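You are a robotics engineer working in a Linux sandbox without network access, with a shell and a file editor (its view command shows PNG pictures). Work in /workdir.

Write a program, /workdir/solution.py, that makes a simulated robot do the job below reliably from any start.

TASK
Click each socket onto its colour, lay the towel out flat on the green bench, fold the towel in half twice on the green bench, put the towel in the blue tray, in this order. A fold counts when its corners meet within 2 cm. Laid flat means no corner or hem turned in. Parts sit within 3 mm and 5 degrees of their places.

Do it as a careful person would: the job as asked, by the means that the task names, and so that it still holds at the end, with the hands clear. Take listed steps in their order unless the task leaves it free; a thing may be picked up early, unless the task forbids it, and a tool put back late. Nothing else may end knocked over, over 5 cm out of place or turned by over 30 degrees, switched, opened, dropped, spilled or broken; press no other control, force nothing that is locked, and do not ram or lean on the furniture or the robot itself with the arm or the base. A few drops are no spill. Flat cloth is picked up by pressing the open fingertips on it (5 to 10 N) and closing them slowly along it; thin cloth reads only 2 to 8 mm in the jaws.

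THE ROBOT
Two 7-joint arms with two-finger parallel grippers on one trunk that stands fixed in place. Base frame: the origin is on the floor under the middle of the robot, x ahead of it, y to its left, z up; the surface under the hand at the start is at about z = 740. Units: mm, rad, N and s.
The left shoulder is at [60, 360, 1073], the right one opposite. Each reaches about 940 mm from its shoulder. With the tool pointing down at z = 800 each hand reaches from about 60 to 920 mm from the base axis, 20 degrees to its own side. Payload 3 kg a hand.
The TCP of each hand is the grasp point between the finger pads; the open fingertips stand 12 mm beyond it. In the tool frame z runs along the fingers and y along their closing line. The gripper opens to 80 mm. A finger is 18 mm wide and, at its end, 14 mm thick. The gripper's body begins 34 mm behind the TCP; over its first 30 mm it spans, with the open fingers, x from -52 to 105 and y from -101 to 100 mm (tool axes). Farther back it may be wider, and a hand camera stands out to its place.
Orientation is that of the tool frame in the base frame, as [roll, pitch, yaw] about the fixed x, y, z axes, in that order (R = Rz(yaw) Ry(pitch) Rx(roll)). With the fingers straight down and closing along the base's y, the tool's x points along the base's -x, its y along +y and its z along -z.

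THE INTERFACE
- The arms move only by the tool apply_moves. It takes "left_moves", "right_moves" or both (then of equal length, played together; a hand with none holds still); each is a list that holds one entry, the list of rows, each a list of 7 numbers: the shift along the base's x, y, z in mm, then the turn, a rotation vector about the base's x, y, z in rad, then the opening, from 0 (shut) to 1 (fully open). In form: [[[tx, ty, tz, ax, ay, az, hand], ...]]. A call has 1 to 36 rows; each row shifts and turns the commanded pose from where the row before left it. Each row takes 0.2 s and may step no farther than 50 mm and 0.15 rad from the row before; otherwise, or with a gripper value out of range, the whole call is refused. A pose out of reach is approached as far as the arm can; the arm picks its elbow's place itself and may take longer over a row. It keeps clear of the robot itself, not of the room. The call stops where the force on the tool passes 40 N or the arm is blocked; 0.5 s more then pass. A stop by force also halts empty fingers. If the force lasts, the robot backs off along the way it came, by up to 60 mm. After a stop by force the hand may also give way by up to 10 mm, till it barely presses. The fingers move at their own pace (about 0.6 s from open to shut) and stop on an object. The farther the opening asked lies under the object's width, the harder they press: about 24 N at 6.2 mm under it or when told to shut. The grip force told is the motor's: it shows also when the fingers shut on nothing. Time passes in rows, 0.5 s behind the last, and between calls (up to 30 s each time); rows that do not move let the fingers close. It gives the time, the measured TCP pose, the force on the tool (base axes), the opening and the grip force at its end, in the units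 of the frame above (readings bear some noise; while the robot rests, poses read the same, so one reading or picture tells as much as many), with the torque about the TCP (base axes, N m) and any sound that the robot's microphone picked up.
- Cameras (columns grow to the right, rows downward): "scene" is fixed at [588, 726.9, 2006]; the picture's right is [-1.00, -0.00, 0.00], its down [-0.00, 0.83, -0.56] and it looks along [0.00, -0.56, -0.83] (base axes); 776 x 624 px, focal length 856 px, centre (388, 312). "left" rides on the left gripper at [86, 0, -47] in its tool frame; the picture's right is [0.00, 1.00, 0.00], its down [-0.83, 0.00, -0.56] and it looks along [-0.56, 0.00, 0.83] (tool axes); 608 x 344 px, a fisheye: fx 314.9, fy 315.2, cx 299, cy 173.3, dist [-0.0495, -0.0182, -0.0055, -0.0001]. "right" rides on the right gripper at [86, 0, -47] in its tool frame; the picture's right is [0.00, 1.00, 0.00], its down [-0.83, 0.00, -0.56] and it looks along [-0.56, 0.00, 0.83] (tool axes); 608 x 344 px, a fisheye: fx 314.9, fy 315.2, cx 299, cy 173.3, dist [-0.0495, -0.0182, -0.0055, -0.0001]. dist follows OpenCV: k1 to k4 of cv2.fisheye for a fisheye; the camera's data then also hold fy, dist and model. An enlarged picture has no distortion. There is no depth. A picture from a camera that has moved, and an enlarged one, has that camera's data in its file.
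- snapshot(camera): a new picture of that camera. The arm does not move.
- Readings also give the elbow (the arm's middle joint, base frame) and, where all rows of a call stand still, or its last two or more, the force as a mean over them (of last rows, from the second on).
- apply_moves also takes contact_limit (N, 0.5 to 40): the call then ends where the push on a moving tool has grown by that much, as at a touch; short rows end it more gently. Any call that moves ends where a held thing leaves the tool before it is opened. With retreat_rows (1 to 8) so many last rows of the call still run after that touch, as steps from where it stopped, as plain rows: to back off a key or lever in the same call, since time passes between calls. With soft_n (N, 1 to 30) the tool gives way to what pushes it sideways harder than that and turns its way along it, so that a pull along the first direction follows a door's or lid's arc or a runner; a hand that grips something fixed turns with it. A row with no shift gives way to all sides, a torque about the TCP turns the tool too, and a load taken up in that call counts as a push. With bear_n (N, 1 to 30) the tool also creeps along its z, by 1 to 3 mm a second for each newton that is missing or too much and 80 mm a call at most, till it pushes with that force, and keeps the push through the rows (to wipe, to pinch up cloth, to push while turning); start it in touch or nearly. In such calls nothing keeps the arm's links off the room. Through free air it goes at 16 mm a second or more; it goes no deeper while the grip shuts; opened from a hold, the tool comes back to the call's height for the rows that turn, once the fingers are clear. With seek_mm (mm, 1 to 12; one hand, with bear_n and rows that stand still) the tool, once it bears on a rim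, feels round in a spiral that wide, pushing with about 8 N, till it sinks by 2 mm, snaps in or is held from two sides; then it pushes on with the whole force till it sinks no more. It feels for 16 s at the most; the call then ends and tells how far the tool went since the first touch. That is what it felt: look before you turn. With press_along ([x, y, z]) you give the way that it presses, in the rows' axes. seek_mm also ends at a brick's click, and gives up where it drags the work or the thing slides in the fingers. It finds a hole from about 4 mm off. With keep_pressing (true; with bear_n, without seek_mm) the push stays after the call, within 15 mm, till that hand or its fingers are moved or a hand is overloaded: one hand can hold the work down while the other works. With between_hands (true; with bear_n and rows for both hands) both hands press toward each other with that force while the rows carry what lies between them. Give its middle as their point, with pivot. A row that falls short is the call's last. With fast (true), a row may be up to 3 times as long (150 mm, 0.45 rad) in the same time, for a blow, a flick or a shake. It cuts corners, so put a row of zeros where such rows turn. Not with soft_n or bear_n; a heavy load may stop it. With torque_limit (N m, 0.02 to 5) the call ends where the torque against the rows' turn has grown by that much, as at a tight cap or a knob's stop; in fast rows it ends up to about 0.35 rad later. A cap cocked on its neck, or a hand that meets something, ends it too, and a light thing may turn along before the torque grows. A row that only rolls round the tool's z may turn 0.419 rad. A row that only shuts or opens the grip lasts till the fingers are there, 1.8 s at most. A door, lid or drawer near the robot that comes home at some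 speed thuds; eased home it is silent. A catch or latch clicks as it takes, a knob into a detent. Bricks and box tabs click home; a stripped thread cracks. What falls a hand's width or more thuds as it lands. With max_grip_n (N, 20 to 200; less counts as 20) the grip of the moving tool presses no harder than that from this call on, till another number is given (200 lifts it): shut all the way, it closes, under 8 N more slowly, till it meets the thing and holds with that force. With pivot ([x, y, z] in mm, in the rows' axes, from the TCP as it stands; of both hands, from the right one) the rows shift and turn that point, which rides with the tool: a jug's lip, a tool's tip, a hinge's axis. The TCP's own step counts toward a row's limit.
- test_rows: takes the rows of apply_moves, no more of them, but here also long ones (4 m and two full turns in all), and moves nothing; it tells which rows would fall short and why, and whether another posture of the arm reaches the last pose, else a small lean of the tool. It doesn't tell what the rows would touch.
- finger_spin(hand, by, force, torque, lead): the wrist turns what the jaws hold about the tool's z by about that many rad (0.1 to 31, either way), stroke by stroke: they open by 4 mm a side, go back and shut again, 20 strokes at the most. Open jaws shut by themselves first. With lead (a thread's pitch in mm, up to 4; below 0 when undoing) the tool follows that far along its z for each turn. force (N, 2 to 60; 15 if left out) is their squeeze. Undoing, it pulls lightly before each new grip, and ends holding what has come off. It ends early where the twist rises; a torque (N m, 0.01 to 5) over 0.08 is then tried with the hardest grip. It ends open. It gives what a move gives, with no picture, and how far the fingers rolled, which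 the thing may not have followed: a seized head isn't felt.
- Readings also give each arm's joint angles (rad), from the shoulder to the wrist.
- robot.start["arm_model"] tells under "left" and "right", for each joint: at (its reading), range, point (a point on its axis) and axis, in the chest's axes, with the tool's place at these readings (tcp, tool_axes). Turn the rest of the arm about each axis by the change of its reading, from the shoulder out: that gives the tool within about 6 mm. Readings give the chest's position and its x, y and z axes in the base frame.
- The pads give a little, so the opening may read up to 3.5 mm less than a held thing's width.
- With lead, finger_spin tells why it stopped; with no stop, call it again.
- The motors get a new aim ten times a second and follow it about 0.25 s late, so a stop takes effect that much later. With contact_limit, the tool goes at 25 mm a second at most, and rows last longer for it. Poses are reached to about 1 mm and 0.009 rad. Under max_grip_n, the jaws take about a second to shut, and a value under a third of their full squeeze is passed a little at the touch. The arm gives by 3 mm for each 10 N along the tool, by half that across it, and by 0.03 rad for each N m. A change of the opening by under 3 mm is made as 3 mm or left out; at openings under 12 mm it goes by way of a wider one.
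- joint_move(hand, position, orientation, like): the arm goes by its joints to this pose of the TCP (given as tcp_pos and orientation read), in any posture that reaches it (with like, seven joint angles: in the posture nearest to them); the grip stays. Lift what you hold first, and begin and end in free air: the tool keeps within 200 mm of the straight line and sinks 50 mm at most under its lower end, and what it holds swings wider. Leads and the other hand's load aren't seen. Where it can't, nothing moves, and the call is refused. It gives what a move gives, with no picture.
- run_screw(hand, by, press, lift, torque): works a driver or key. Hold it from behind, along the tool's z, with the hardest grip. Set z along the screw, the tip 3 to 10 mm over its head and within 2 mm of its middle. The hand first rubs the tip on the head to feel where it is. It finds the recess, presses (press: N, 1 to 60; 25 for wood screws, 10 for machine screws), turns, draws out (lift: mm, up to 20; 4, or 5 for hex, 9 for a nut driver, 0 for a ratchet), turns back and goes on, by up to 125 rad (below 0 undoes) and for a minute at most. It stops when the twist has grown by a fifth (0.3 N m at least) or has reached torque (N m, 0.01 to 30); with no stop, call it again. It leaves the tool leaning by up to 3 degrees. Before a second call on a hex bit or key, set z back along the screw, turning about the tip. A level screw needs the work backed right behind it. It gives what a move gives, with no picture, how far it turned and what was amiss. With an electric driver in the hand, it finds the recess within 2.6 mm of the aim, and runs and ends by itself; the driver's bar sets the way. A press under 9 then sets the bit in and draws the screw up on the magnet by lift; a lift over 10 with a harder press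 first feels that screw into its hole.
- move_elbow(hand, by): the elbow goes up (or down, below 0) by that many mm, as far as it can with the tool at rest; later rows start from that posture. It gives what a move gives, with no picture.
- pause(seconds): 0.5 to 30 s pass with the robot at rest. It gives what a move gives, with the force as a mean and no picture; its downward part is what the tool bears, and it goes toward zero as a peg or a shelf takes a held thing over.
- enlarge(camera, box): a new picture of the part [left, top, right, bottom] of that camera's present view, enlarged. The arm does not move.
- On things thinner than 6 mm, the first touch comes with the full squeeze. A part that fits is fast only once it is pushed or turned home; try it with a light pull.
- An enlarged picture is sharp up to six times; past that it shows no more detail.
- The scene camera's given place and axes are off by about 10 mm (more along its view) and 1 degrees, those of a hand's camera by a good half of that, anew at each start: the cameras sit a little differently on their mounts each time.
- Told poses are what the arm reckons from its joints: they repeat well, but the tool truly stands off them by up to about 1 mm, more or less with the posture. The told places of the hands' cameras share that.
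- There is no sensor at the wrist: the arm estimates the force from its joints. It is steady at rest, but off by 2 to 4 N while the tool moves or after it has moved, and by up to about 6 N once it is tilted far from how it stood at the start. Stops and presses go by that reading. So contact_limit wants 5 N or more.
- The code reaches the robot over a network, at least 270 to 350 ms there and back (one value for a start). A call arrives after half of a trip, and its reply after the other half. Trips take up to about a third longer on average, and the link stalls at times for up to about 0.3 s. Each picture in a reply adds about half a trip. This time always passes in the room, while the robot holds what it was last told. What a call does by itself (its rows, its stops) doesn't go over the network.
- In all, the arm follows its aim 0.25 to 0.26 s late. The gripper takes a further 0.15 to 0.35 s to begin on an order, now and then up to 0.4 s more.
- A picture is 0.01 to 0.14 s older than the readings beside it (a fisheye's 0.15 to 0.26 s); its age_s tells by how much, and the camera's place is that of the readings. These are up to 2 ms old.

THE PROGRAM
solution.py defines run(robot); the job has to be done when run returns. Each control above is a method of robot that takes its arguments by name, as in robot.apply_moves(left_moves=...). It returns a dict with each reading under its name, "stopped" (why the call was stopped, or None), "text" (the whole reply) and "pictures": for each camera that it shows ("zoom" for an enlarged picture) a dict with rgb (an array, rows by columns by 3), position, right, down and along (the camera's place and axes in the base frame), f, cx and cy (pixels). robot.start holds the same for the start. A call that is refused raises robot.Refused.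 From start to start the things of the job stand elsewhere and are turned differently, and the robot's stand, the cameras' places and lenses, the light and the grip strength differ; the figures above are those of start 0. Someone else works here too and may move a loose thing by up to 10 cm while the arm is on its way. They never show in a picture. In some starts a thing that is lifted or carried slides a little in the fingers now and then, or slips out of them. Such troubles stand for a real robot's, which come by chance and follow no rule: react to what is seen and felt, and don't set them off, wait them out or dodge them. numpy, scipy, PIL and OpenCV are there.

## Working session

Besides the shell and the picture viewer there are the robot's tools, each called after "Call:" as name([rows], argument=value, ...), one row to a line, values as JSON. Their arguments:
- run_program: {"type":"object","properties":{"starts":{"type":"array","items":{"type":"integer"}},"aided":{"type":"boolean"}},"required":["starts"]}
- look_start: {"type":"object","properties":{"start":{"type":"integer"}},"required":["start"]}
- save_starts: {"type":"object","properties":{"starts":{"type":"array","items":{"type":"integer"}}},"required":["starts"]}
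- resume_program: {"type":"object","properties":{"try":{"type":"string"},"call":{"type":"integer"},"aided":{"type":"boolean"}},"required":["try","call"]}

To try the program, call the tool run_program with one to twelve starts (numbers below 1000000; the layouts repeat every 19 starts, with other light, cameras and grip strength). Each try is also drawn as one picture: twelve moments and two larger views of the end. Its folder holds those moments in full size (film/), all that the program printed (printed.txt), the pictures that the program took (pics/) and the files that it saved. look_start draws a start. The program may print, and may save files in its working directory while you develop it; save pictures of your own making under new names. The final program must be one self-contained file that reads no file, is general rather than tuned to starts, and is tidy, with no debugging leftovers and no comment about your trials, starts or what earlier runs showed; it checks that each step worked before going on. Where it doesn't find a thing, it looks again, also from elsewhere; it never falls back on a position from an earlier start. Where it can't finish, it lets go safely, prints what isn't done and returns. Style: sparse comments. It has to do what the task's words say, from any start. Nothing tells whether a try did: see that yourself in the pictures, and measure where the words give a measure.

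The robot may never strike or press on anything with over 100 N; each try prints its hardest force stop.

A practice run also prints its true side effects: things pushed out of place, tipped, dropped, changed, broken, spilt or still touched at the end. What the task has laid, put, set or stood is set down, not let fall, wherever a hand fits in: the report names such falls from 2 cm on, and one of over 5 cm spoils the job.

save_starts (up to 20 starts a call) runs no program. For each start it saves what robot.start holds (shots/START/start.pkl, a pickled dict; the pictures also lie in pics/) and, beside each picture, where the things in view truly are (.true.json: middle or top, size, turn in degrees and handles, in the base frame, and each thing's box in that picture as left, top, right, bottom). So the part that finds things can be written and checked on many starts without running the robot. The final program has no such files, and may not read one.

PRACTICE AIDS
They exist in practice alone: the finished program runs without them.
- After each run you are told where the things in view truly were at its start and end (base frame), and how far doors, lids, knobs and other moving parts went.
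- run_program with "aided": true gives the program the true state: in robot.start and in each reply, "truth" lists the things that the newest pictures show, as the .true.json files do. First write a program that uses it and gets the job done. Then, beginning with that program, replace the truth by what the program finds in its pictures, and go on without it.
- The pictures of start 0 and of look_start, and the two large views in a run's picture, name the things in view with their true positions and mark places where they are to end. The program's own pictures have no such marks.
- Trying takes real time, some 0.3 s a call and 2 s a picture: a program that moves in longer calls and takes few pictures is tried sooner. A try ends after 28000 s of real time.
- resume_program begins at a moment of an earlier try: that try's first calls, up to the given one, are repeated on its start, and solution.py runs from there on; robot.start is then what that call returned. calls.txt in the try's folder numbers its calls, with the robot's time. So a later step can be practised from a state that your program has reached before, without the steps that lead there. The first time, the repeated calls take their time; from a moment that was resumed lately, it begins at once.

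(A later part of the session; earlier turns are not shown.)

```bash
cd /workdir && cat src/80_towel_job.py dev/xp.py dev/x7.py dev/xc.py dev/xr.py dev/build.sh
```

```text
# ---------------------------------------------------------------- spreading and folding the towel

TRAY = np.array([130.0, 130.0])
RIM = BENCH + 30
TOUCH = BENCH + 14
HANG = BENCH + 385
INSET, PINCH = 28.0, 40.0


class TowelJob:
    def __init__(self, arms, rail, board):
        self.arms = arms
        self.left_limit = np.r_[rail.outline(), board.outline()][:, 1].min()
        sockets = [Socket(c, rail.seat(c), rail.up).hull(2) for c in range(8)]
        self.obstacles = np.concatenate(sockets + [np.linspace(rail.hull()[:4], rail.hull()[4:], 40).reshape(-1, 3),
                                                   board.rim(BOARD)])
        self.near_edge = self.right_edge = self.middle = self.tray = self.tray_home = None

    # -- the tray

    def overlook(self, xy):
        arms = self.arms
        p, axes = arms.viewpoint("right", at(xy, BENCH), 0.9, 0.4, 430)
        arms.move({"right": [(at(arms.tcp("right"), max(arms.tcp("right")[2], BENCH + 150)),), (p, axes, 80)]})
        return arms.look("right", at(xy, BENCH), 520)

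    def find_tray(self, xy):
        for shift in ((0, 0), (0, -200), (200, 0), (0, 300)):
            spot = np.array(xy) + shift
            for _ in range(3):
                view = self.overlook(spot)
                grid = Grid(spot - 420, spot + 420, 3.0)
                rgb, free = view.flatten(grid, RIM)
                tray, score = grid.find_rectangle((likeness(rgb, 5) - bench_likeness(rgb)) * free, TRAY,
                                                  np.radians(np.arange(-45, 45, 1.0)))
                note("tray", tray.middle, tray.angle * 57.3, score)
                if score < 0.25:
                    break
                if norm(tray.middle - spot) < 90 and score > 0.5:
                    self.tray = tray
                    return view
                spot = tray.middle
        raise Trouble("the tray was not found")

    def make_room(self):
        """Measures the bench and slides the tray aside, to leave room for the whole towel."""
        self.arms.park("left")
        view = self.find_tray((520, self.left_limit - 520))
        grid = Grid([100, -1100], [900, self.left_limit], 3.0)
        bench = grid.place(largest_part(bench_likeness(view.flatten(grid, BENCH)[0]) > 0.5))
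        self.near_edge, self.right_edge = np.percentile(bench, 3, axis=0)
        self.set_middle()
        self.tray_home = self.tray
        sides = self.tray.outline()[:, 1]
        shift = min(sides.max() - (self.left_limit - 510), sides.min() - self.right_edge + 20)
        note("bench", self.near_edge, self.right_edge, self.left_limit, shift)
        if shift > 25:
            self.slide_tray(self.tray.middle - [0, shift])

    def set_middle(self):
        self.middle = np.array([self.near_edge + 225, self.left_limit - 255])

    def slide_tray(self, goal):
        arms, tray = self.arms, self.tray
        shift = at(goal - tray.middle, 0)
        walls = [(at(tray.middle + normal * (TRAY[0] - 2), RIM - 6), tool(heading(normal) + turn))
                 for normal in np.r_[tray.axes.T, -tray.axes.T] for turn in (np.pi / 2, -np.pi / 2)]
        p, axes = min(walls, key=lambda w: abs(skeleton("right", w[0] + shift / 2, w[1])[1] - 520) / 50
                      + wrist_angle("right", w[0], lean_and_yaw("right", *w)[3])[1])
        arms.go("right", (p + 120 * UP, axes, 36), (p + 30 * UP,))
        if arms.move({"right": (p,)}, step=5, contact_limit=9):
            raise Trouble("the fingers met something at the tray")
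        arms.grip(["right"], [0] * 3)
        arms.move({"right": (p + shift + UP,)}, step=20)
        arms.grip(["right"], [24])
        arms.rise("right", RIM + 100)
        self.find_tray(goal)

    # -- the towel

    def survey(self, middle=None):
        arms, views = self.arms, []
        middle = self.middle if middle is None else middle
        for far in HANDS:
            goals = {}
            for hand in HANDS:
                p, axes = arms.viewpoint(hand, at(self.middle, BENCH), -SIDE[hand] * (2.36 if hand == far else 0.9), 0, 500)
                goals[hand] = [(at(arms.tcp(hand), max(arms.tcp(hand)[2], BENCH + 120)),), (p, axes, 80)]
            arms.move(goals)
            views += [arms.look(hand, at(middle, BENCH), 330) for hand in HANDS]
        for hand in HANDS:
            arms.straighten(hand)
        return Towel(views, middle)

    def pinch(self, poses, opening=PINCH):
        arms = self.arms
        arms.travel({h: [(at(arms.tcp(h), max(arms.tcp(h)[2], BENCH + 120)),), (at(p, BENCH + 120), axes, opening), (at(p, TOUCH + 12),)]
                     for h, (p, axes) in poses.items()})
        arms.move({h: (at(p, TOUCH + 1),) for h, (p, _) in poses.items()}, step=5, contact_limit=9)
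        arms.grip(poses, [opening, *np.arange(opening, 0, -8), 0, 0, 0], bear_n=6)
        note([arms.look(h, arms.tcp(h), 55).name for h in poses if arms.width(h) < 0.8])
        if min(arms.now[h + "_grip_force"] for h in poses) < 12:
            arms.grip(poses, [0] * 4)
        note("pinched", [arms.width(h) for h in poses])

    def unpinch(self, hands, opening=PINCH, press=4):
        arms = self.arms
        arms.move({h: (at(arms.tcp(h), TOUCH + 2),) for h in hands}, step=5, contact_limit=9)
        arms.grip(hands, [0, *np.arange(8, opening + 1, 8), opening], **({"bear_n": press} if press else {}))
        arms.move({h: [(at(arms.tcp(h), TOUCH + 25),), (at(arms.tcp(h), BENCH + 120),)] for h in hands}, step=25)

    def can_pinch(self, hand, p, yaw):
        return (in_reach(hand, p, tool(yaw)) and wrist_angle(hand, p, yaw)[1] < 2.7
                and clearance(p + 8 * UP, tool(yaw), self.opening, self.obstacles + 8 * UP) > 8)

    def plan_spread(self, towel, tips):
        """How to take two tips, one to a hand: the poses at the pinch, the final axes, and the way to lay along x."""
        line = tips["left"].xy - tips["right"].xy
        swing = wrap(np.pi / 2 - heading(line))
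        if abs(swing) > 1.9:
            return None
        lay = 1 if (towel.middle - tips["right"].xy) @ across(line) > 0 else -1
        choices = {hand: [] for hand in HANDS}
        a, b, closing, self.opening = self.style
        for hand, tip in tips.items():
            side = SIDE[hand]
            turn = swing + wrap(heading([-lay, -side]) - heading(tip.inward) - swing)
            p = at(tip.xy, TOUCH) + rot(-turn * UP) @ [-lay * a, -side * b, 0]
            for flip in (0, np.pi):
                yaw = heading([-lay * np.cos(closing), -side * np.sin(closing)]) + flip - turn
                final = wrist_angle(hand, p, yaw)[0] + turn
                angle, strain = wrist_angle(hand, self.middle + [0, 150 * side], final)
                if self.can_pinch(hand, p, yaw) and abs(angle - final) < 0.1 and strain < 2.45:
                    choices[hand].append((p, tool(yaw), tool(final)))
        for pair in product(*choices.values()):
            if arms_apart(dict(zip(HANDS, pair))) > 30:
                return dict(zip(HANDS, pair)), lay
        return None

    def abreast(self, x, span, z, axes=None):
        return {h: (np.array([x, self.middle[1] + SIDE[h] * span / 2, z]), axes and axes[h]) for h in HANDS}

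    def follow(self, *stations, step=45.0):
        return self.arms.move({h: [station[h] for station in stations] for h in HANDS}, step)

    def farthest(self, span, z):
        return next(x for x in np.arange(self.near_edge + 480, 0, -5.0)
                    if all(in_reach(h, pose[0], tool()) for h, pose in self.abreast(x, span, z).items()))

    def spread(self, holds, lay):
        """Lifts the towel by two places, pulls it taut and drags it down onto the bench."""
        arms = self.arms
        self.pinch({h: hold[:2] for h, hold in holds.items()}, self.opening)
        if min(arms.width(h) for h in HANDS) < 0.8:
            self.unpinch(HANDS, self.opening, press=4)
            raise Trouble("the fingers missed the towel")
        span = max(norm(holds["left"][0] - holds["right"][0]) - 45, 230)
        axes = {h: hold[2] for h, hold in holds.items()}
        self.follow({h: (at(hold[0], BENCH + 100),) for h, hold in holds.items()}, self.abreast(self.middle[0], span, HANG, axes))
        arms.move(self.abreast(self.middle[0], 490, HANG), step=5, contact_limit=5)
        span = norm(arms.tcp("left") - arms.tcp("right")) - self.slack
        note("taut", span + self.slack, [arms.width(h) for h in HANDS])
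        near = self.near_edge + 50
        start, end = (self.farthest(span, HANG), near) if lay < 0 else (near + 10, near + 370)
        self.follow(self.abreast(start, span, HANG))
        self.peek("hang")
        if self.ending == "back":
            self.follow(self.abreast(start, span, HANG - 15), self.abreast(end + 12 * lay, span, TOUCH + 40),
                        self.abreast(end, span, TOUCH + 8), step=30)
        else:
            self.follow(self.abreast(start, span, HANG - 15), self.abreast(end - 25 * lay, span, TOUCH + 22),
                        self.abreast(end, span, TOUCH + 8), step=30)
        self.unpinch(HANDS, self.opening, press=self.press)
        return span


def tr(arms,name,pic=True):
    arms.look('scene', at(JOB.middle, 760), 300); C,op,top=corners_truth(arms)
    note('TR',name,'open',op,'top',top,C,np.round(np.linalg.norm(C[:,:2]-np.roll(C[:,:2],-1,0),axis=1))); return C
def touch(arms,poses,opening):
    arms.travel({h: [(at(arms.tcp(h), max(arms.tcp(h)[2], BENCH + 70)),), (at(p, BENCH + 70), axes, opening), (at(p, TOUCH + 10),)] for h, (p, axes) in poses.items()})
    arms.move({h: (at(p, TOUCH + 1),) for h, (p, _) in poses.items()}, step=5, contact_limit=9)
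def slide(arms,poses,shifts,force=5,opening=30,step=10):
    touch(arms,poses,opening)
    n=int(np.ceil(max(norm(s) for s in shifts.values())/step))
    arms.play({h:[[0]*6+[opening/80]]*2+[[*(np.array(shifts[h])/n),0,0,0,0,opening/80]]*n for h in poses},bear_n=force)
    arms.move({h:(at(arms.tcp(h),BENCH+70),) for h in poses},step=25)
def sides(C,far):
    k=np.argsort(C[:,0]); k=k[2:] if far else k[:2]; k=k[np.argsort(-C[k,1])]
    return dict(zip(HANDS,C[k,:2]))
def pinch(arms,poses,opening,force=6):
    touch(arms,poses,opening)
    arms.grip(poses, [opening, *np.arange(opening, 0, -8), 0, 0, 0], bear_n=force)
    if min(arms.now[h + "_grip_force"] for h in poses) < 12: arms.grip(poses, [0] * 4)
    note("pinched", [arms.width(h) for h in poses])
def arc(a,b,end_z,rise=0.42,n=9):
    t=np.linspace(0,1,n+1)[1:]; D=norm(b[:2]-a[:2])
    s=(1-np.cos(np.pi*t))/2*0.5+t*0.5
    return [(at(a[:2]+(b[:2]-a[:2])*u, TOUCH+(end_z-TOUCH)*u+rise*D*np.sin(np.pi*u)),) for u in s]
def closeups(arms,pts,r=60):
    for h,p in pts.items():
        pp,axes=arms.viewpoint(h,at(p,745),-SIDE[h]*1.2,-0.1,190)
        arms.move({h:[(at(arms.tcp(h),BENCH+90),),(pp,axes,80)]}); arms.look(h,at(p,745),r)
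    arms.move({h:(at(arms.tcp(h),BENCH+120),tool(0)) for h in pts})
def fold1(arms,C):
    N=sides(C,False); F=sides(C,True)
    poses={'left':(F['left']+[-15,-15],tool(-1.571)),'right':(F['right']+[-15,15],tool(1.571))}
    pinch(arms,poses,40)
    arms.move({h:arc(arms.tcp(h),N[h]+[15+41,-SIDE[h]*15],TOUCH+10) for h in HANDS}); tr(arms,'arrived')
    arms.grip(HANDS,[30])
    arms.move({h:(arms.tcp(h)+[-55,0,-4],) for h in HANDS},step=10)
    arms.move({h:(at(arms.tcp(h),BENCH+70),) for h in HANDS},step=25); return tr(arms,'fold1')
def show(job,name):
    T=state(job,name); b=T.box(); note('BOX',b.middle,b.half*2,b.angle*57.3); return T
def shove(arms,poses,centre,goal,turn,opening=80,force=5):
    touch(arms,poses,opening)
    n=int(np.ceil(max(norm(goal-centre)/10,abs(turn)/0.08)))
    rows={}
    for h,(p,axes) in poses.items():
        pts=[at(centre+(goal-centre)*t,0)+rot(turn*t*UP)@at(p[:2]-centre,0) for t in np.linspace(0,1,n+1)]
        rows[h]=[[0]*6+[opening/80]]*2+[[*(b-a),0,0,turn/n,opening/80] for a,b in zip(pts,pts[1:])]
    arms.play(rows,bear_n=force)
    arms.move({h:(at(arms.tcp(h),BENCH+70),) for h in poses},step=25)
def ends(T):
    O=T.box().outline(); k=np.argsort(O[:,0]); f=O[k[2:]]; n=O[k[:2]]
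    return dict(zip(HANDS,n[np.argsort(-n[:,1])])),dict(zip(HANDS,f[np.argsort(-f[:,1])]))
def pinch2(arms,poses,opening,force=8):
    arms.travel({h: [(at(arms.tcp(h), max(arms.tcp(h)[2], BENCH + 70)),), (at(p, BENCH + 70), axes, opening), (at(p, TOUCH + 14),)] for h, (p, axes) in poses.items()})
    arms.move({h: (at(p, TOUCH + 3),) for h, (p, _) in poses.items()}, step=5, contact_limit=9)
    if arms.grip(poses,[opening,opening,*np.arange(opening,0,-5),0,0,0],bear_n=force): arms.grip(poses,[0]*4,bear_n=force)
    note('shut',[(arms.width(h),arms.now[h+'_grip_force'],arms.tcp(h)[2]) for h in poses],arms.now['clock'])
def fold2(arms,job,T,opening=70,tilt=0.045,shift=20):
    N,F=ends(T); hem=opening-5
    poses={h:(F[h]+[5-opening/2,-SIDE[h]*20],rot([0,tilt,0])@tool(-1.571*SIDE[h],-0.08)) for h in HANDS}
    pinch2(arms,poses,opening); [arms.look(h,arms.tcp(h),55) for h in HANDS]; C=tr(arms,'pinched2'); s=C[C[:,0].argmin(),0]-N['left'][0]; note('shift',s)
    path={h:arc(arms.tcp(h),N[h]+[s+hem+8,-SIDE[h]*20],TOUCH+20) for h in HANDS}
    arms.move({h:p[:-1] for h,p in path.items()}); C=tr(arms,'near'); note([arms.width(h) for h in HANDS])
    s=C[C[:,0].argmin(),0]-N['left'][0]
    arms.move({h:(at(N[h]+[s+hem+8,-SIDE[h]*20],TOUCH+14),) for h in HANDS}); tr(arms,'arrived')
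    arms.grip(HANDS,[30])
    for h in HANDS: arms.look(h,arms.tcp(h),55)
    arms.move({h:(arms.tcp(h)+[-hem-25,0,-2],) for h in HANDS},step=10)
    arms.move({h:(at(arms.tcp(h),BENCH+70),) for h in HANDS},step=25); return tr(arms,'fold2')
def run(robot):
    global JOB
    arms,job=restore(robot); JOB=job
    class T:
        box=lambda: Rectangle([590.8,5.7],0.041,[187.4,94.6])
    fold2(arms,job,T,opening=46,tilt=0.04)
    closeups(arms,{'left':corners_truth(arms)[0][0],'right':corners_truth(arms)[0][0]-[0,185,0]})
def corners_truth(arms):
    t=[t for t in arms.robot.truth if t['name']=='towel'][0]
    return np.array(t['own_corners']), t['lies_open'], t['top_z']
def peek(self, name):
    self.arms.look('scene', at(self.middle, 900), 330); note(name, *corners_truth(self.arms))
TowelJob.peek=peek
def prepare(robot):
    arms=Arms(robot); sj=SocketJob(arms); sj.find_rail(); sj.calibrate()
    job=TowelJob(arms,sj.rail,sj.board); job.make_room()
    return arms,job
def state(job,name):
    towel=job.survey(); C,op,top=corners_truth(job.arms); note('STATE',name,'open',op,'top',top,'area',towel.area/375**2,C); towel.C=C
    return towel

def restore(robot):
    robot.start=dict(robot.start); robot.start['pictures']={c:robot._r.snapshot(camera=c)['pictures'][c] for c in ('scene',)+HANDS}
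    arms=Arms(robot); arms.mounts.update({k:np.array(v) for k,v in {'left': [2.2753643512863544, -1.2236511617995092, 10.428070402703188, -0.00487781097603321, 0.0036954056517656524, -0.0047065923296730205], 'right': [4.698110982216893, 3.135378991999775, 2.549633099614824, 0.001030160397117052, -0.0037846304088482345, 0.00583676633112041]}.items()})
    job=TowelJob(arms,Rail(np.array([567.0, 266.0]+[766.]),rot([0,0,np.radians(-88.0+90)])),Rectangle([565.0, 324.0],np.radians(-88.0+90),(170,90)))
    job.near_edge,job.right_edge,job.left_limit=[355.0, -659.0, 226.58]; job.set_middle()
    job.tray=Rectangle([568.0,-441.0],np.radians(-14.00),TRAY); job.tray_home=Rectangle([568.0,-329.4],np.radians(-14.00),TRAY)
    return arms,job

#!/bin/bash
# build.sh [experiment.py] -> development build with hooks;  build.sh final -> clean file
cd /workdir
if [ "$1" = final ]; then cat src/[0-9]*.py | grep -v '^ *note(' > solution.py; else cat src/[0-9]*.py $1 dev/hooks.py > solution.py; fi
python3 -c "import ast;ast.parse(open('solution.py').read())" && wc -l solution.py
```

```bash
cd /workdir && cat src/60_socket_job.py dev/hooks.py
```

```text
# ---------------------------------------------------------------- clicking the sockets on

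GRIP_HEIGHT = 22.0
CARRY = PAD_LEVEL + LENGTH + 40
PRESS = 27.0


class SocketJob:
    def __init__(self, arms):
        self.arms = arms
        self.hand = self.rail = self.board = None
        self.loose, self.seated, self.perched = {}, set(), set()

    def run(self):
        self.find_rail()
        self.calibrate()
        tries = np.zeros(8)
        for _ in range(12):
            try:
                self.survey()
                if len(self.seated) == 8:
                    return
                for colour in sorted(self.perched):
                    self.press_home(colour)
                while any(tries[c] < 7 for c in self.loose):
                    colour = min(self.loose, key=lambda c: (tries[c] + 2 * (not self.loose[c].stands), -self.rail.seat(c)[0]))
                    tries[colour] += 1
                    self.handle(self.loose[colour])
            except Trouble as trouble:
                note("TROUBLE", trouble)
                self.let_go()
        self.survey()
        if len(self.seated) < 8:
            raise Trouble("sockets not clicked on: " + ", ".join(COLOURS[c] for c in range(8) if c not in self.seated))

    # -- looking

    def find_rail(self):
        arms = self.arms
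        for ahead, aside in ((0, 0), (220, 0), (100, 200), (100, -150)):
            arms.move({h: [(at(arms.tcp(h), max(arms.tcp(h)[2], BENCH + 150)),),
                           (at((430 + ahead, (280 + aside) * SIDE[h]), BENCH + 360), tool(0, 0.35), 80)] for h in HANDS})
            views = [arms.look(h, at(arms.tcp(h) + [90, 0, 0], BENCH), 300) for h in HANDS]
            self.rail, pads = spot_rail(views, Grid([200, -750], [1100, 750], 3.0), np.radians(np.arange(0, 360, 2.0)))
            note("spotted", self.rail.p, pads)
            if pads > 3.8:
                self.hand = self.hand or ("left" if self.rail.p[1] > -100 else "right")
                self.find_board(views)
                return
        raise Trouble("the socket rail was not found")

    def find_board(self, views):
        grid = Grid(self.rail.p - 420, self.rail.p + 420, 3.0)
        evidence = seen = 0
        for view in views:
            rgb, free = view.flatten(grid, BOARD)
            hue, sat, val = hue_sat_val(rgb)
            wood = ramp(np.abs(hue - 38), 16, 10) * ramp(sat, 0.28, 0.36)
            evidence += (np.maximum(ramp(sat, 0.24, 0.17), wood) * ramp(val, 0.2, 0.3) - bench_likeness(rgb)) * free
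            seen += free
        evidence = evidence / np.maximum(seen, 1) * ~grid.paint(self.rail.outline(3))
        self.board, score = grid.find_rectangle(evidence, np.array([170.0, 90.0]), np.radians(np.arange(-45, 46, 1.5)))
        note("board", self.board.middle, self.board.angle * 57.3, score)

    def views_of(self, hand, point, stances, breadth=0.6, offsets=((0, 0, 0),)):
        """Pictures of a place from several (yaw, pitch, distance) stances."""
        views = []
        for yaw, pitch, distance in stances:
            p, axes = self.arms.viewpoint(hand, point, yaw * SIDE[hand], pitch, distance)
            here = self.arms.tcp(hand)
            self.arms.move({hand: [(at(here, max(here[2], CARRY)),), (at(p, max(p[2], CARRY)), axes), (p,)]})
            views += [self.arms.look(hand, point + offset, breadth * distance) for offset in offsets]
        return views

    def calibrate(self):
        """Works out how the hand cameras truly sit, from pictures of the rail."""
        views = []
        for hand in sorted(HANDS, key=lambda h: h == self.hand):
            self.arms.park(*(h for h in HANDS if h != hand))
            stances = ((0, 0.1, 330), (0, 0, 160), (-0.9, -0.2, 240), (-1.7, 0.3, 180), (-1.4, 0.1, 350))
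            if hand == self.hand:
                stances = ((0, 0, 360), (0.7, 0.5, 260), (0.8, 0, 135), (0, 0, 135), (-0.8, 0, 135), (-1.6, 0, 135),
                           (-2.3, 0, 135), (-1.57, 0.55, 260), (-1.2, 0, 360))
            views += self.views_of(hand, self.rail.p, stances)
        self.rail, agree = fit_rail(views, self.rail, [30, 30, 10, 0.3, 0.3, 0.3], (4, 4, 2, 1, 1), self.arms.mounts)
        note("rail", self.rail.p, self.rail.up * 57.3, agree)
        if self.rail.up[2] > 0.9997 and abs(self.rail.p[2] - PAD_LEVEL) < 5:
            self.rail.p[2] = PAD_LEVEL
            self.rail, agree = fit_rail(views, self.rail, [30, 30, 0.02, 0.3, 0.3, 0.3], (2, 1, 1), self.arms.mounts)
        note("rail", self.rail.p, self.rail.up * 57.3, agree, *[self.arms.mounts[h] * [1, 1, 1, 57, 57, 57] for h in HANDS])

    def on_stud(self, colour, height=0.0):
        return Socket(colour, self.rail.seat(colour) + height * self.rail.up, self.rail.up)

    def track_rail(self, views, afresh=False, held=None):
        """Fits the rail to pictures, leaving out what the sockets hide; tells whether it is plainly there.

        Afresh, it may lie anywhere near and at another tilt; otherwise it has only slid a little.
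        """
        rail = self.rail
        if afresh:
            grid = Grid(rail.p - 320, rail.p + 320, 2.0)
            seen, _ = spot_rail(views, grid, heading(rail.axes[:, 0]) + np.radians(np.arange(-60, 61)))
            rails = [rail, match_rail(views, rail, 6, False), match_rail(views, seen, 15, True)]
            rail = rails[(rail_match(views, rails) + [0.06, 0.04, 0]).argmax()]
        saved = [view.free.copy() for view in views]
        for view in views:
            for socket in [Socket(c, rail.seat(c), rail.up) for c in self.seated | self.perched] + ([held] if held else []):
                view.hide(socket.hull(1.5))
        if afresh:
            rail, agree = fit_rail(views, rail, [9, 9, 3, 0.2, 0.2, 0.1], (3, 3, 2, 1))
            if rail.up[2] > 0.9997 and abs(rail.p[2] - PAD_LEVEL) < 3:
                level = Rail(at(rail.p, PAD_LEVEL), rot([0, 0, heading(rail.axes[:, 0])]))
                rail, agree = fit_rail(views, level, [9, 9, 0.02, 1e-4, 1e-4, 0.1], (2, 1))
        else:
            rail, agree = fit_rail(views, match_rail(views, rail, 8, False), [5, 5, 0.02, 1e-4, 1e-4, 0.01], (3, 1.5, 1))
        match = rail_match(views, [rail])[0]
        for view, free in zip(views, saved):
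            view.free = free
        note("track", rail.p - self.rail.p, rail.up * 57.3, agree, match)
        if agree > 14 * len(views) and match > 0.55:
            self.rail = rail
            return True
        return False

    def survey(self):
        """Finds the rail, the board and every socket afresh."""
        for turn in (0, 0.3, -0.3):
            middle = at((2 * self.board.middle + self.rail.p[:2]) / 3 + [0, 30 * SIDE[self.hand]], BOARD)
            stances = [(yaw + turn, 0.05, 350) for yaw in (0, -0.8, -1.57)]
            views = self.views_of(self.hand, middle, stances, 0.47, ((-105, 0, 0), (105, 0, 0)))
            if self.track_rail(views, afresh=True):
                break
            self.find_rail()
            self.arms.park(*(h for h in HANDS if h != self.hand))
        else:
            raise Trouble("the socket rail was lost")
        self.find_board(views)
        self.loose, self.seated, self.perched = {}, set(), set()
        for colour in range(8):
            self.judge(views, colour)
        self.find_loose(views, Grid(middle - 330, middle + 330, 1.5))
        for offset in ((0, 250), (250, 100), (0, -300), (250, -200), (250, 350), (-150, 0)):
            if len(self.loose) + len(self.seated | self.perched) < 8:
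                centre = middle + [offset[0], offset[1] * SIDE[self.hand], 0]
                views = self.views_of(self.hand, centre, ((0, 0, 350), (-0.9, 0, 350)), 0.47, ((-105, 0, 0), (105, 0, 0)))
                self.find_loose(views, Grid(centre - 280, centre + 280, 1.5))

    def judge(self, views, colour):
        """Notes whether a socket is clicked on its stud, only perched on it, or not there."""
        middles = np.array([self.on_stud(colour, h).middle for h in np.arange(-4, 13, 0.5)])
        socket = best_socket(views, colour, middles, self.rail.up[None], 0.5)
        height = (socket.foot - self.rail.seat(colour)) @ self.rail.up
        note("judge", COLOURS[colour], height, socket.score)
        self.seated.discard(colour)
        self.perched.discard(colour)
        if socket.score > LIKELY:
            (self.seated if height < 2.2 else self.perched).add(colour)

    def find_loose(self, views, grid):
        for view in views:
            view.hide(self.rail.hull())
            for colour in self.seated | self.perched:
                view.hide(self.on_stud(colour).hull(1))
            view.fields.clear()
        allowed = ~grid.paint(self.rail.outline(3))
        for colour in range(8):
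            if colour not in self.seated | self.perched | set(self.loose):
                socket = find_socket(views, grid, colour, allowed)
                note("found", COLOURS[colour], socket.foot, socket.axis, socket.score)
                if socket.score > LIKELY + 0.08 * (not socket.stands):
                    self.loose[colour] = socket
            if colour in self.loose:
                allowed &= np.linalg.norm(grid.xy - self.loose[colour].middle[:2], axis=2) > 20

    # -- planning

    def obstacles(self, without):
        board = Grid(self.board.middle - 200, self.board.middle + 200, 5.0).points(BOARD).reshape(-1, 3)
        rail = self.rail.place([[x, y, 0 if y else STUD_HEIGHT] for x in np.linspace(-1, 1, 67) * RAIL[0]
                                for y in (-RAIL[1], -12, 0, 12, RAIL[1])])
        sockets = [s for s in self.loose.values() if s.colour != without] + [self.on_stud(c) for c in self.seated | self.perched]
        rims = [np.linspace(s.hull()[::2], s.hull()[1::2], 5).reshape(-1, 3) for s in sockets]
        return np.concatenate([board[self.board.outside(board) < 0] - 2.5 * UP, rail] + rims)

    def grasps(self, socket, others):
        """Poses in which to take a socket, the most direct first: (position, axes, way that the socket is to point)."""
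        options = []
        if abs(socket.axis[2]) > 0.7:
            for yaw in np.arange(-np.pi, np.pi, 0.15):
                for pitch in (0, 0.3, -0.3, 0.55, -0.55) if socket.stands else (-0.6,):
                    for higher in (0, 4):
                        p = socket.middle + (GRIP_HEIGHT - LENGTH / 2 + higher) * UP
                        cost = 0.6 * abs(wrap(yaw + 0.3 * SIDE[self.hand])) + 0.3 * higher + 8 * abs(pitch) + 2 * (pitch != 0)
                        options.append((cost, p, tool(yaw, pitch), UP if socket.stands else at(-way(yaw), 0)))
        else:
            for turn, pitch, along in ((np.pi, -0.6, 20), (0, 0.87, 27), (np.pi, -0.45, 22), (0, 0.75, 27)):
                for higher in (0, 2):
                    p = socket.foot + along * socket.axis + (max(17.0 - socket.radius, 0) + higher) * UP
                    options.append((len(options), p, tool(heading(socket.axis) + turn, pitch), UP))
        rated = []
        for cost, p, axes, goal in options:
            room = clearance(p, axes, 2 * socket.radius + 10, others[np.linalg.norm(others - p, axis=1) < 150])
            if room > 0 and wrist_angle(self.hand, p, lean_and_yaw(self.hand, p, axes)[3])[1] < 2.95:
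                rated.append((cost + 2 * max(5 - room, 0), p, axes, goal))
        return [option[1:] for option in sorted(rated, key=lambda option: option[0])]

    def choose_grasp(self, socket):
        tested = []
        for p, axes, goal in self.grasps(socket, self.obstacles(socket.colour)):
            if any(norm(rotvec(axes @ other.T)) < 0.25 for other in tested):
                continue
            tested.append(axes)
            if self.arms.reaches(self.hand, *self.approach(p, axes), (p,), (p - at(12 * way(bearing(self.hand, p)), 0),)):
                return p, axes, goal
            if len(tested) > 40:
                break
        raise Trouble(f"no way to take the {COLOURS[socket.colour]} socket")

    def approach(self, p, axes, opening=None):
        hover = p - 45 * axes[:, 2]
        high = max(hover[2], CARRY + 10)
        here = self.arms.tcp(self.hand)
        return (at(here, max(here[2], high)),), (at(hover, high), axes, opening), (hover,)

    # -- handling

    def handle(self, socket):
        arms, hand = self.arms, self.hand
        p, axes, goal = self.choose_grasp(socket)
        note("##", COLOURS[socket.colour], p, lean_and_yaw(hand, p, axes))
        opening = 2 * socket.radius + 10
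        arms.go(hand, *self.approach(p, axes, opening + 20))
        view = arms.look(hand, socket.middle, 45)
        seen = refine_socket([view], socket, 5)
        note("close", seen.middle - socket.middle, seen.axis, seen.score)
        if seen.score < LIKELY:
            raise Trouble("the socket is not where it was")
        axes = rot(turn_between(socket.axis, seen.axis)) @ axes
        p = p + seen.middle - socket.middle
        arms.go(hand, (p - 28 * axes[:, 2], axes, opening + 4), step=20)
        if arms.move({hand: [(p - 20 * axes[:, 2], None, opening), (p,)]}, step=5, contact_limit=9):
            raise Trouble("the fingers met something")
        arms.grip([hand], [0] * 3)
        if abs(arms.width(hand) - 2 * socket.radius + 0.5) > 3:
            raise Trouble("the socket is not in the fingers")
        del self.loose[socket.colour]
        p, axes = arms.pose(hand)
        held = Socket(socket.colour, (seen.foot - p) @ axes * [1, 0, 1], seen.axis @ axes)
        arms.go(hand, (p + 12 * UP,), (at(p, CARRY + 10),), step=30)
        if held.axis[2] < -0.97:
            self.click_on(held)
        else:
            self.set_down(held, goal)

    def in_hand(self, held):
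        """Looks how the held socket (given in the tool's frame) now sits in the fingers."""
        p, axes = self.arms.pose(self.hand)
        view = self.arms.look(self.hand, p + axes @ held.middle, 32)
        best = Socket(held.colour, p + axes @ held.foot, axes @ held.axis)
        for slide, turn, sharpness in ((1.5, 0.1, 0.7), (0.5, 0.035, 0.3)):
            steps = np.array([best.axis * along + np.cross(best.axis, axes[:, 1]) * aside
                              for along in range(-6, 7) for aside in (-1, 0, 1)]) * slide
            turns = np.array([rot(axes[:, 1] * k * turn) @ best.axis for k in range(-4, 5)])
            best = best_socket([view], held.colour, best.middle + steps, turns, sharpness)
        seen = Socket(held.colour, (best.foot - p) @ axes, best.axis @ axes, best.score)
        note("in hand", held.foot, seen.foot, seen.axis, seen.score)
        shifted = norm(seen.foot - held.foot) > 2.5 or norm(seen.axis - held.axis) > 0.09
        return seen if shifted and seen.score > LIKELY else held

    def pose_for(self, held, foot, axis, yaw):
        """The tool pose that puts the held socket's foot at a place, with its axis along the given one."""
        axes = rot(turn_between(UP, axis)) @ tool(yaw) @ rot(turn_between(held.axis, -UP))
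        return foot - axes @ held.foot, axes

    def click_on(self, held):
        arms, hand, colour = self.arms, self.hand, held.colour

        def above(height):
            return self.pose_for(held, self.on_stud(colour, height).foot, self.rail.up, self.rail_yaw())

        def offset():
            return (arms.tcp(hand) - above(0)[0]) @ self.rail.axes

        def find_stud():
            p, axes = arms.pose(hand)
            view = arms.look(hand, self.rail.seat(colour) - 15 * at(way(self.rail_yaw()), 0), 75)
            return self.track_rail([view], held=Socket(colour, p + axes @ held.foot, axes @ held.axis))

        for attempt in range(5):
            if norm(offset()[:2]) > 10:
                arms.go(hand, (at(above(50)[0], max(above(50)[0][2], CARRY + 10)), above(0)[1]), above(26))
            else:
                arms.go(hand, above(32), above(26), step=15)
            held = self.in_hand(held)
            if held.axis[2] > -0.96 or held.foot[2] < 16:
                break
            if not find_stud():
                self.refind_rail()
                continue
            for height in (6, 4.5, 3, 2):
                arms.move({hand: above(STUD_HEIGHT + height)}, step=10)
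                if norm(offset()[:2]) < 0.45:
                    break
            arms.move({hand: above(-1)}, step=2, contact_limit=7)
            snapped = self.snapped()
            note("touch at", offset())
            for seek in ({}, {"seek_mm": 4.0}, {})[attempt > 0:]:
                if not snapped:
                    arms.grip([hand], [0] * (2 if seek else 4), bear_n=PRESS if seek or offset()[2] < 8.7 else 14,
                              press_along=[float(x) for x in -self.rail.up], **seek)
                    snapped = self.snapped()
                    note("pressed to", offset(), seek, snapped)
            if offset()[2] < -2:
                arms.move({hand: (arms.tcp(hand) - offset()[2] * self.rail.up,)}, step=3)
            if not snapped:
                find_stud()
                held = self.in_hand(held)
                note("pressed at", offset())
            if snapped or norm(offset()[:2]) < 2.5 and offset()[2] < 6.5:
                self.release(held, arms.tcp(hand) + 45 * self.rail.up)
                self.check_seat(colour)
                if colour in self.perched:
                    self.press_home(colour)
                if colour not in self.seated:
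                    raise Trouble("the socket is not on its stud")
                return
        arms.rise(hand, CARRY + 10)
        self.set_down(held, UP)

    def rail_yaw(self):
        return wrap(2 * heading(self.rail.axes[:, 0])) / 2

    def snapped(self):
        return any(sound in str(self.arms.now.get("heard")) for sound in ("snap", "click"))

    def refind_rail(self):
        views = self.views_of(self.hand, self.rail.p, ((-1.57, 0.2, 340), (-0.7, 0, 340), (0, 0, 340)), 0.7)
        if self.track_rail(views, afresh=True):
            self.find_board(views)

    def release(self, held, clear):
        opening = 2 * held.radius + 12
        self.arms.grip([self.hand], [opening])
        self.arms.move({self.hand: (clear, None, opening)}, step=15)

    def check_seat(self, colour):
        self.arms.grip([self.hand], [60])
        view = self.arms.look(self.hand, self.on_stud(colour).middle, 70)
        self.seated.add(colour)
        self.track_rail([view])
        self.judge([view], colour)

    def press_home(self, colour):
        """Pushes a perched socket down with the shut fingertips."""
        arms, hand, up = self.arms, self.hand, self.rail.up
        axes = rot(turn_between(UP, up)) @ tool(self.rail_yaw())
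        top = self.rail.seat(colour) + (LENGTH + 12.5) * up
        arms.go(hand, *self.approach(top + 15 * up, axes, 4), (top + 15 * up,))
        arms.move({hand: (top - 2 * up,)}, step=2, contact_limit=6)
        arms.grip([hand], [4] * 8, bear_n=30)
        arms.go(hand, (top + 12 * up,), (top + 25 * up,), step=4)
        self.check_seat(colour)

    def free_places(self, held, goal):
        """Poses in which the held socket can be set down with room round it, the handiest first."""
        others = self.obstacles(held.colour)
        tall = others[others[:, 2] > BOARD]
        best = self.rail.p[:2] + [0, 110 * SIDE[self.hand]]
        spots = Grid(self.board.middle - 200, self.board.middle + 200, 20.0).xy.reshape(-1, 2)
        spots = spots[(self.board.outside(spots) < -28) & (np.linalg.norm(spots - [60, 360 * SIDE[self.hand]], axis=1) > 340)]
        room = np.array([np.linalg.norm(tall[:, :2] - xy, axis=1).min() for xy in spots])
        spots = spots[np.argsort(np.linalg.norm(spots - best, axis=1) + 10 * np.maximum(55 - room, 0))]
        for yaw in np.array([-0.8, -1.57, 0, -2.3, 0.8, 1.57] if held.axis[0] < 0 else [0, -1.57, 1.57, -0.8, 0.8]) * SIDE[self.hand]:
            axis = UP if goal[2] > 0.5 else at(-way(yaw), 0)
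            places = (Socket(held.colour, at(xy, BOARD + held.radius * (goal[2] < 0.5)), axis) for xy in spots)
            clear = (place for place in places if np.linalg.norm(tall - place.middle, axis=1).min() > held.radius + 16
                     and clearance(*self.pose_for(held, place.foot, axis, yaw), 2 * held.radius + 14, tall) > 6)
            yield from ((place, yaw) for place in islice(clear, 0, 12, 4))

    def set_down(self, held, goal):
        arms, hand = self.arms, self.hand
        for place, yaw in self.free_places(held, goal):
            p, axes = self.pose_for(held, place.foot, place.axis, yaw)
            if arms.reaches(hand, (at(p, CARRY + 25), axes), (p,), (p - 45 * axes[:, 2],)):
                break
        else:
            raise Trouble("no room to set a socket down")
        arms.go(hand, (at(arms.tcp(hand), CARRY + 25),), (at(p, CARRY + 25), axes))
        held = self.in_hand(held)
        p, axes = self.pose_for(held, place.foot, place.axis, yaw)
        arms.go(hand, (p + 25 * UP, axes), (p + 12 * UP,), step=20)
        arms.move({hand: (p - 14 * UP,)}, step=2, contact_limit=5)
        note("set down", arms.tcp(hand) - p)
        self.release(held, arms.tcp(hand) - 40 * axes[:, 2] + 10 * UP)
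        arms.grip([hand], [60])
        socket = socket_near([arms.look(hand, place.middle, 55)], held.colour, place.middle)
        note("stands", socket.foot, socket.axis, socket.score)
        if socket.score < LIKELY:
            raise Trouble("the socket did not stay where it was set")
        self.loose[held.colour] = socket

    def let_go(self):
        """Gets the hand empty and clear after a mishap."""
        arms, hand = self.arms, self.hand
        p, axes = arms.pose(hand)
        if arms.opening[hand] < 1 and arms.width(hand) > 8:
            arms.move({hand: (at(p, max(p[2] - 20, BENCH + 60)),)}, step=10, contact_limit=6)
            arms.move({hand: (at(p, BENCH + 12),)}, step=3, contact_limit=6)
        arms.grip([hand], [min(max(arms.opening[hand], arms.width(hand) + 10), 80)])
        arms.move({hand: (arms.tcp(hand) - 35 * axes[:, 2],)}, step=15)
        arms.rise(hand, CARRY + 30)
        arms.grip([hand], [80])




# ======== development hooks
import pickle as _pk, time as _time, traceback as _tb
_LOG = open('log.txt', 'w'); _N = [0, 0]; _T0 = _time.time()
def _fmt(x):
    if isinstance(x, np.ndarray): return str(np.round(x.astype(float), 2 if np.abs(x).max(initial=0) < 4 else 1).tolist()).replace(' ', '')
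    if isinstance(x, (float, np.floating)): return '%.2f' % x
    if isinstance(x, (list, tuple)): return '(' + ' '.join(_fmt(y) for y in x) + ')'
    return str(x)
def note(*a): print(*[_fmt(x) for x in a], file=_LOG, flush=True)
class _Spy:
    def __init__(s, r): s._r = r; s.start = r.start; s.Refused = r.Refused; s.truth = r.start.get('truth'); s.pic = None
    def __getattr__(s, name):
        def call(**kw):
            out = getattr(s._r, name)(**kw); _N[0] += 1
            if out.get('truth'): s.truth = out['truth']
            if name == 'enlarge': s.pic = out['pictures']['zoom']
            elif name == 'test_rows': note('  #%d test' % _N[0], out['text'][:260].replace('\n', ' '))
            else:
                hs = [h for h in HANDS if h + '_moves' in kw or kw.get('hand') == h] or HANDS
                note('  #%d t=%.0f' % (_N[0], out['clock']), name if name != 'apply_moves' else len(kw[hs[0] + '_moves'][0]), {k: v for k, v in kw.items() if 'moves' not in k} or '',
                     *[(h[0], np.array(out[h + '_tcp_pos']), np.round(out[h + '_wrist_force']).astype(int).tolist(), out[h + '_gripper_width'], round(out[h + '_grip_force'])) for h in hs],
                     (out['stopped'] or '')[:150], out.get('heard', '') or '')
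            return out
        return call
_look = Arms.look
def _look2(self, camera, point, radius):
    import sys
    v = _look(self, camera, point, radius); _N[1] += 1; v.name = 'v%03d_%s' % (_N[1], sys._getframe(1).f_code.co_name.strip('<>'))
    pic = dict(self.robot.pic); pic['rgb'] = cv2.imencode('.png', pic['rgb'])[1]
    _pk.dump(dict(pic=pic, camera=camera, mount=self.mounts[camera].copy(), free=np.packbits(v.free > 0.5), truth=self.robot.truth,
                  now={k: x for k, x in self.now.items() if k not in ('pictures', 'arm_model')}), open(v.name + '.pkl', 'wb'))
    note('  #%d %s %s' % (_N[0], v.name, camera))
    return v
Arms.look = _look2
_run = run
def run(robot):
    try: _run(_Spy(robot))
    except Exception: note(_tb.format_exc()); print(_tb.format_exc()[-400:])
    note('real time', _time.time() - _T0)
```

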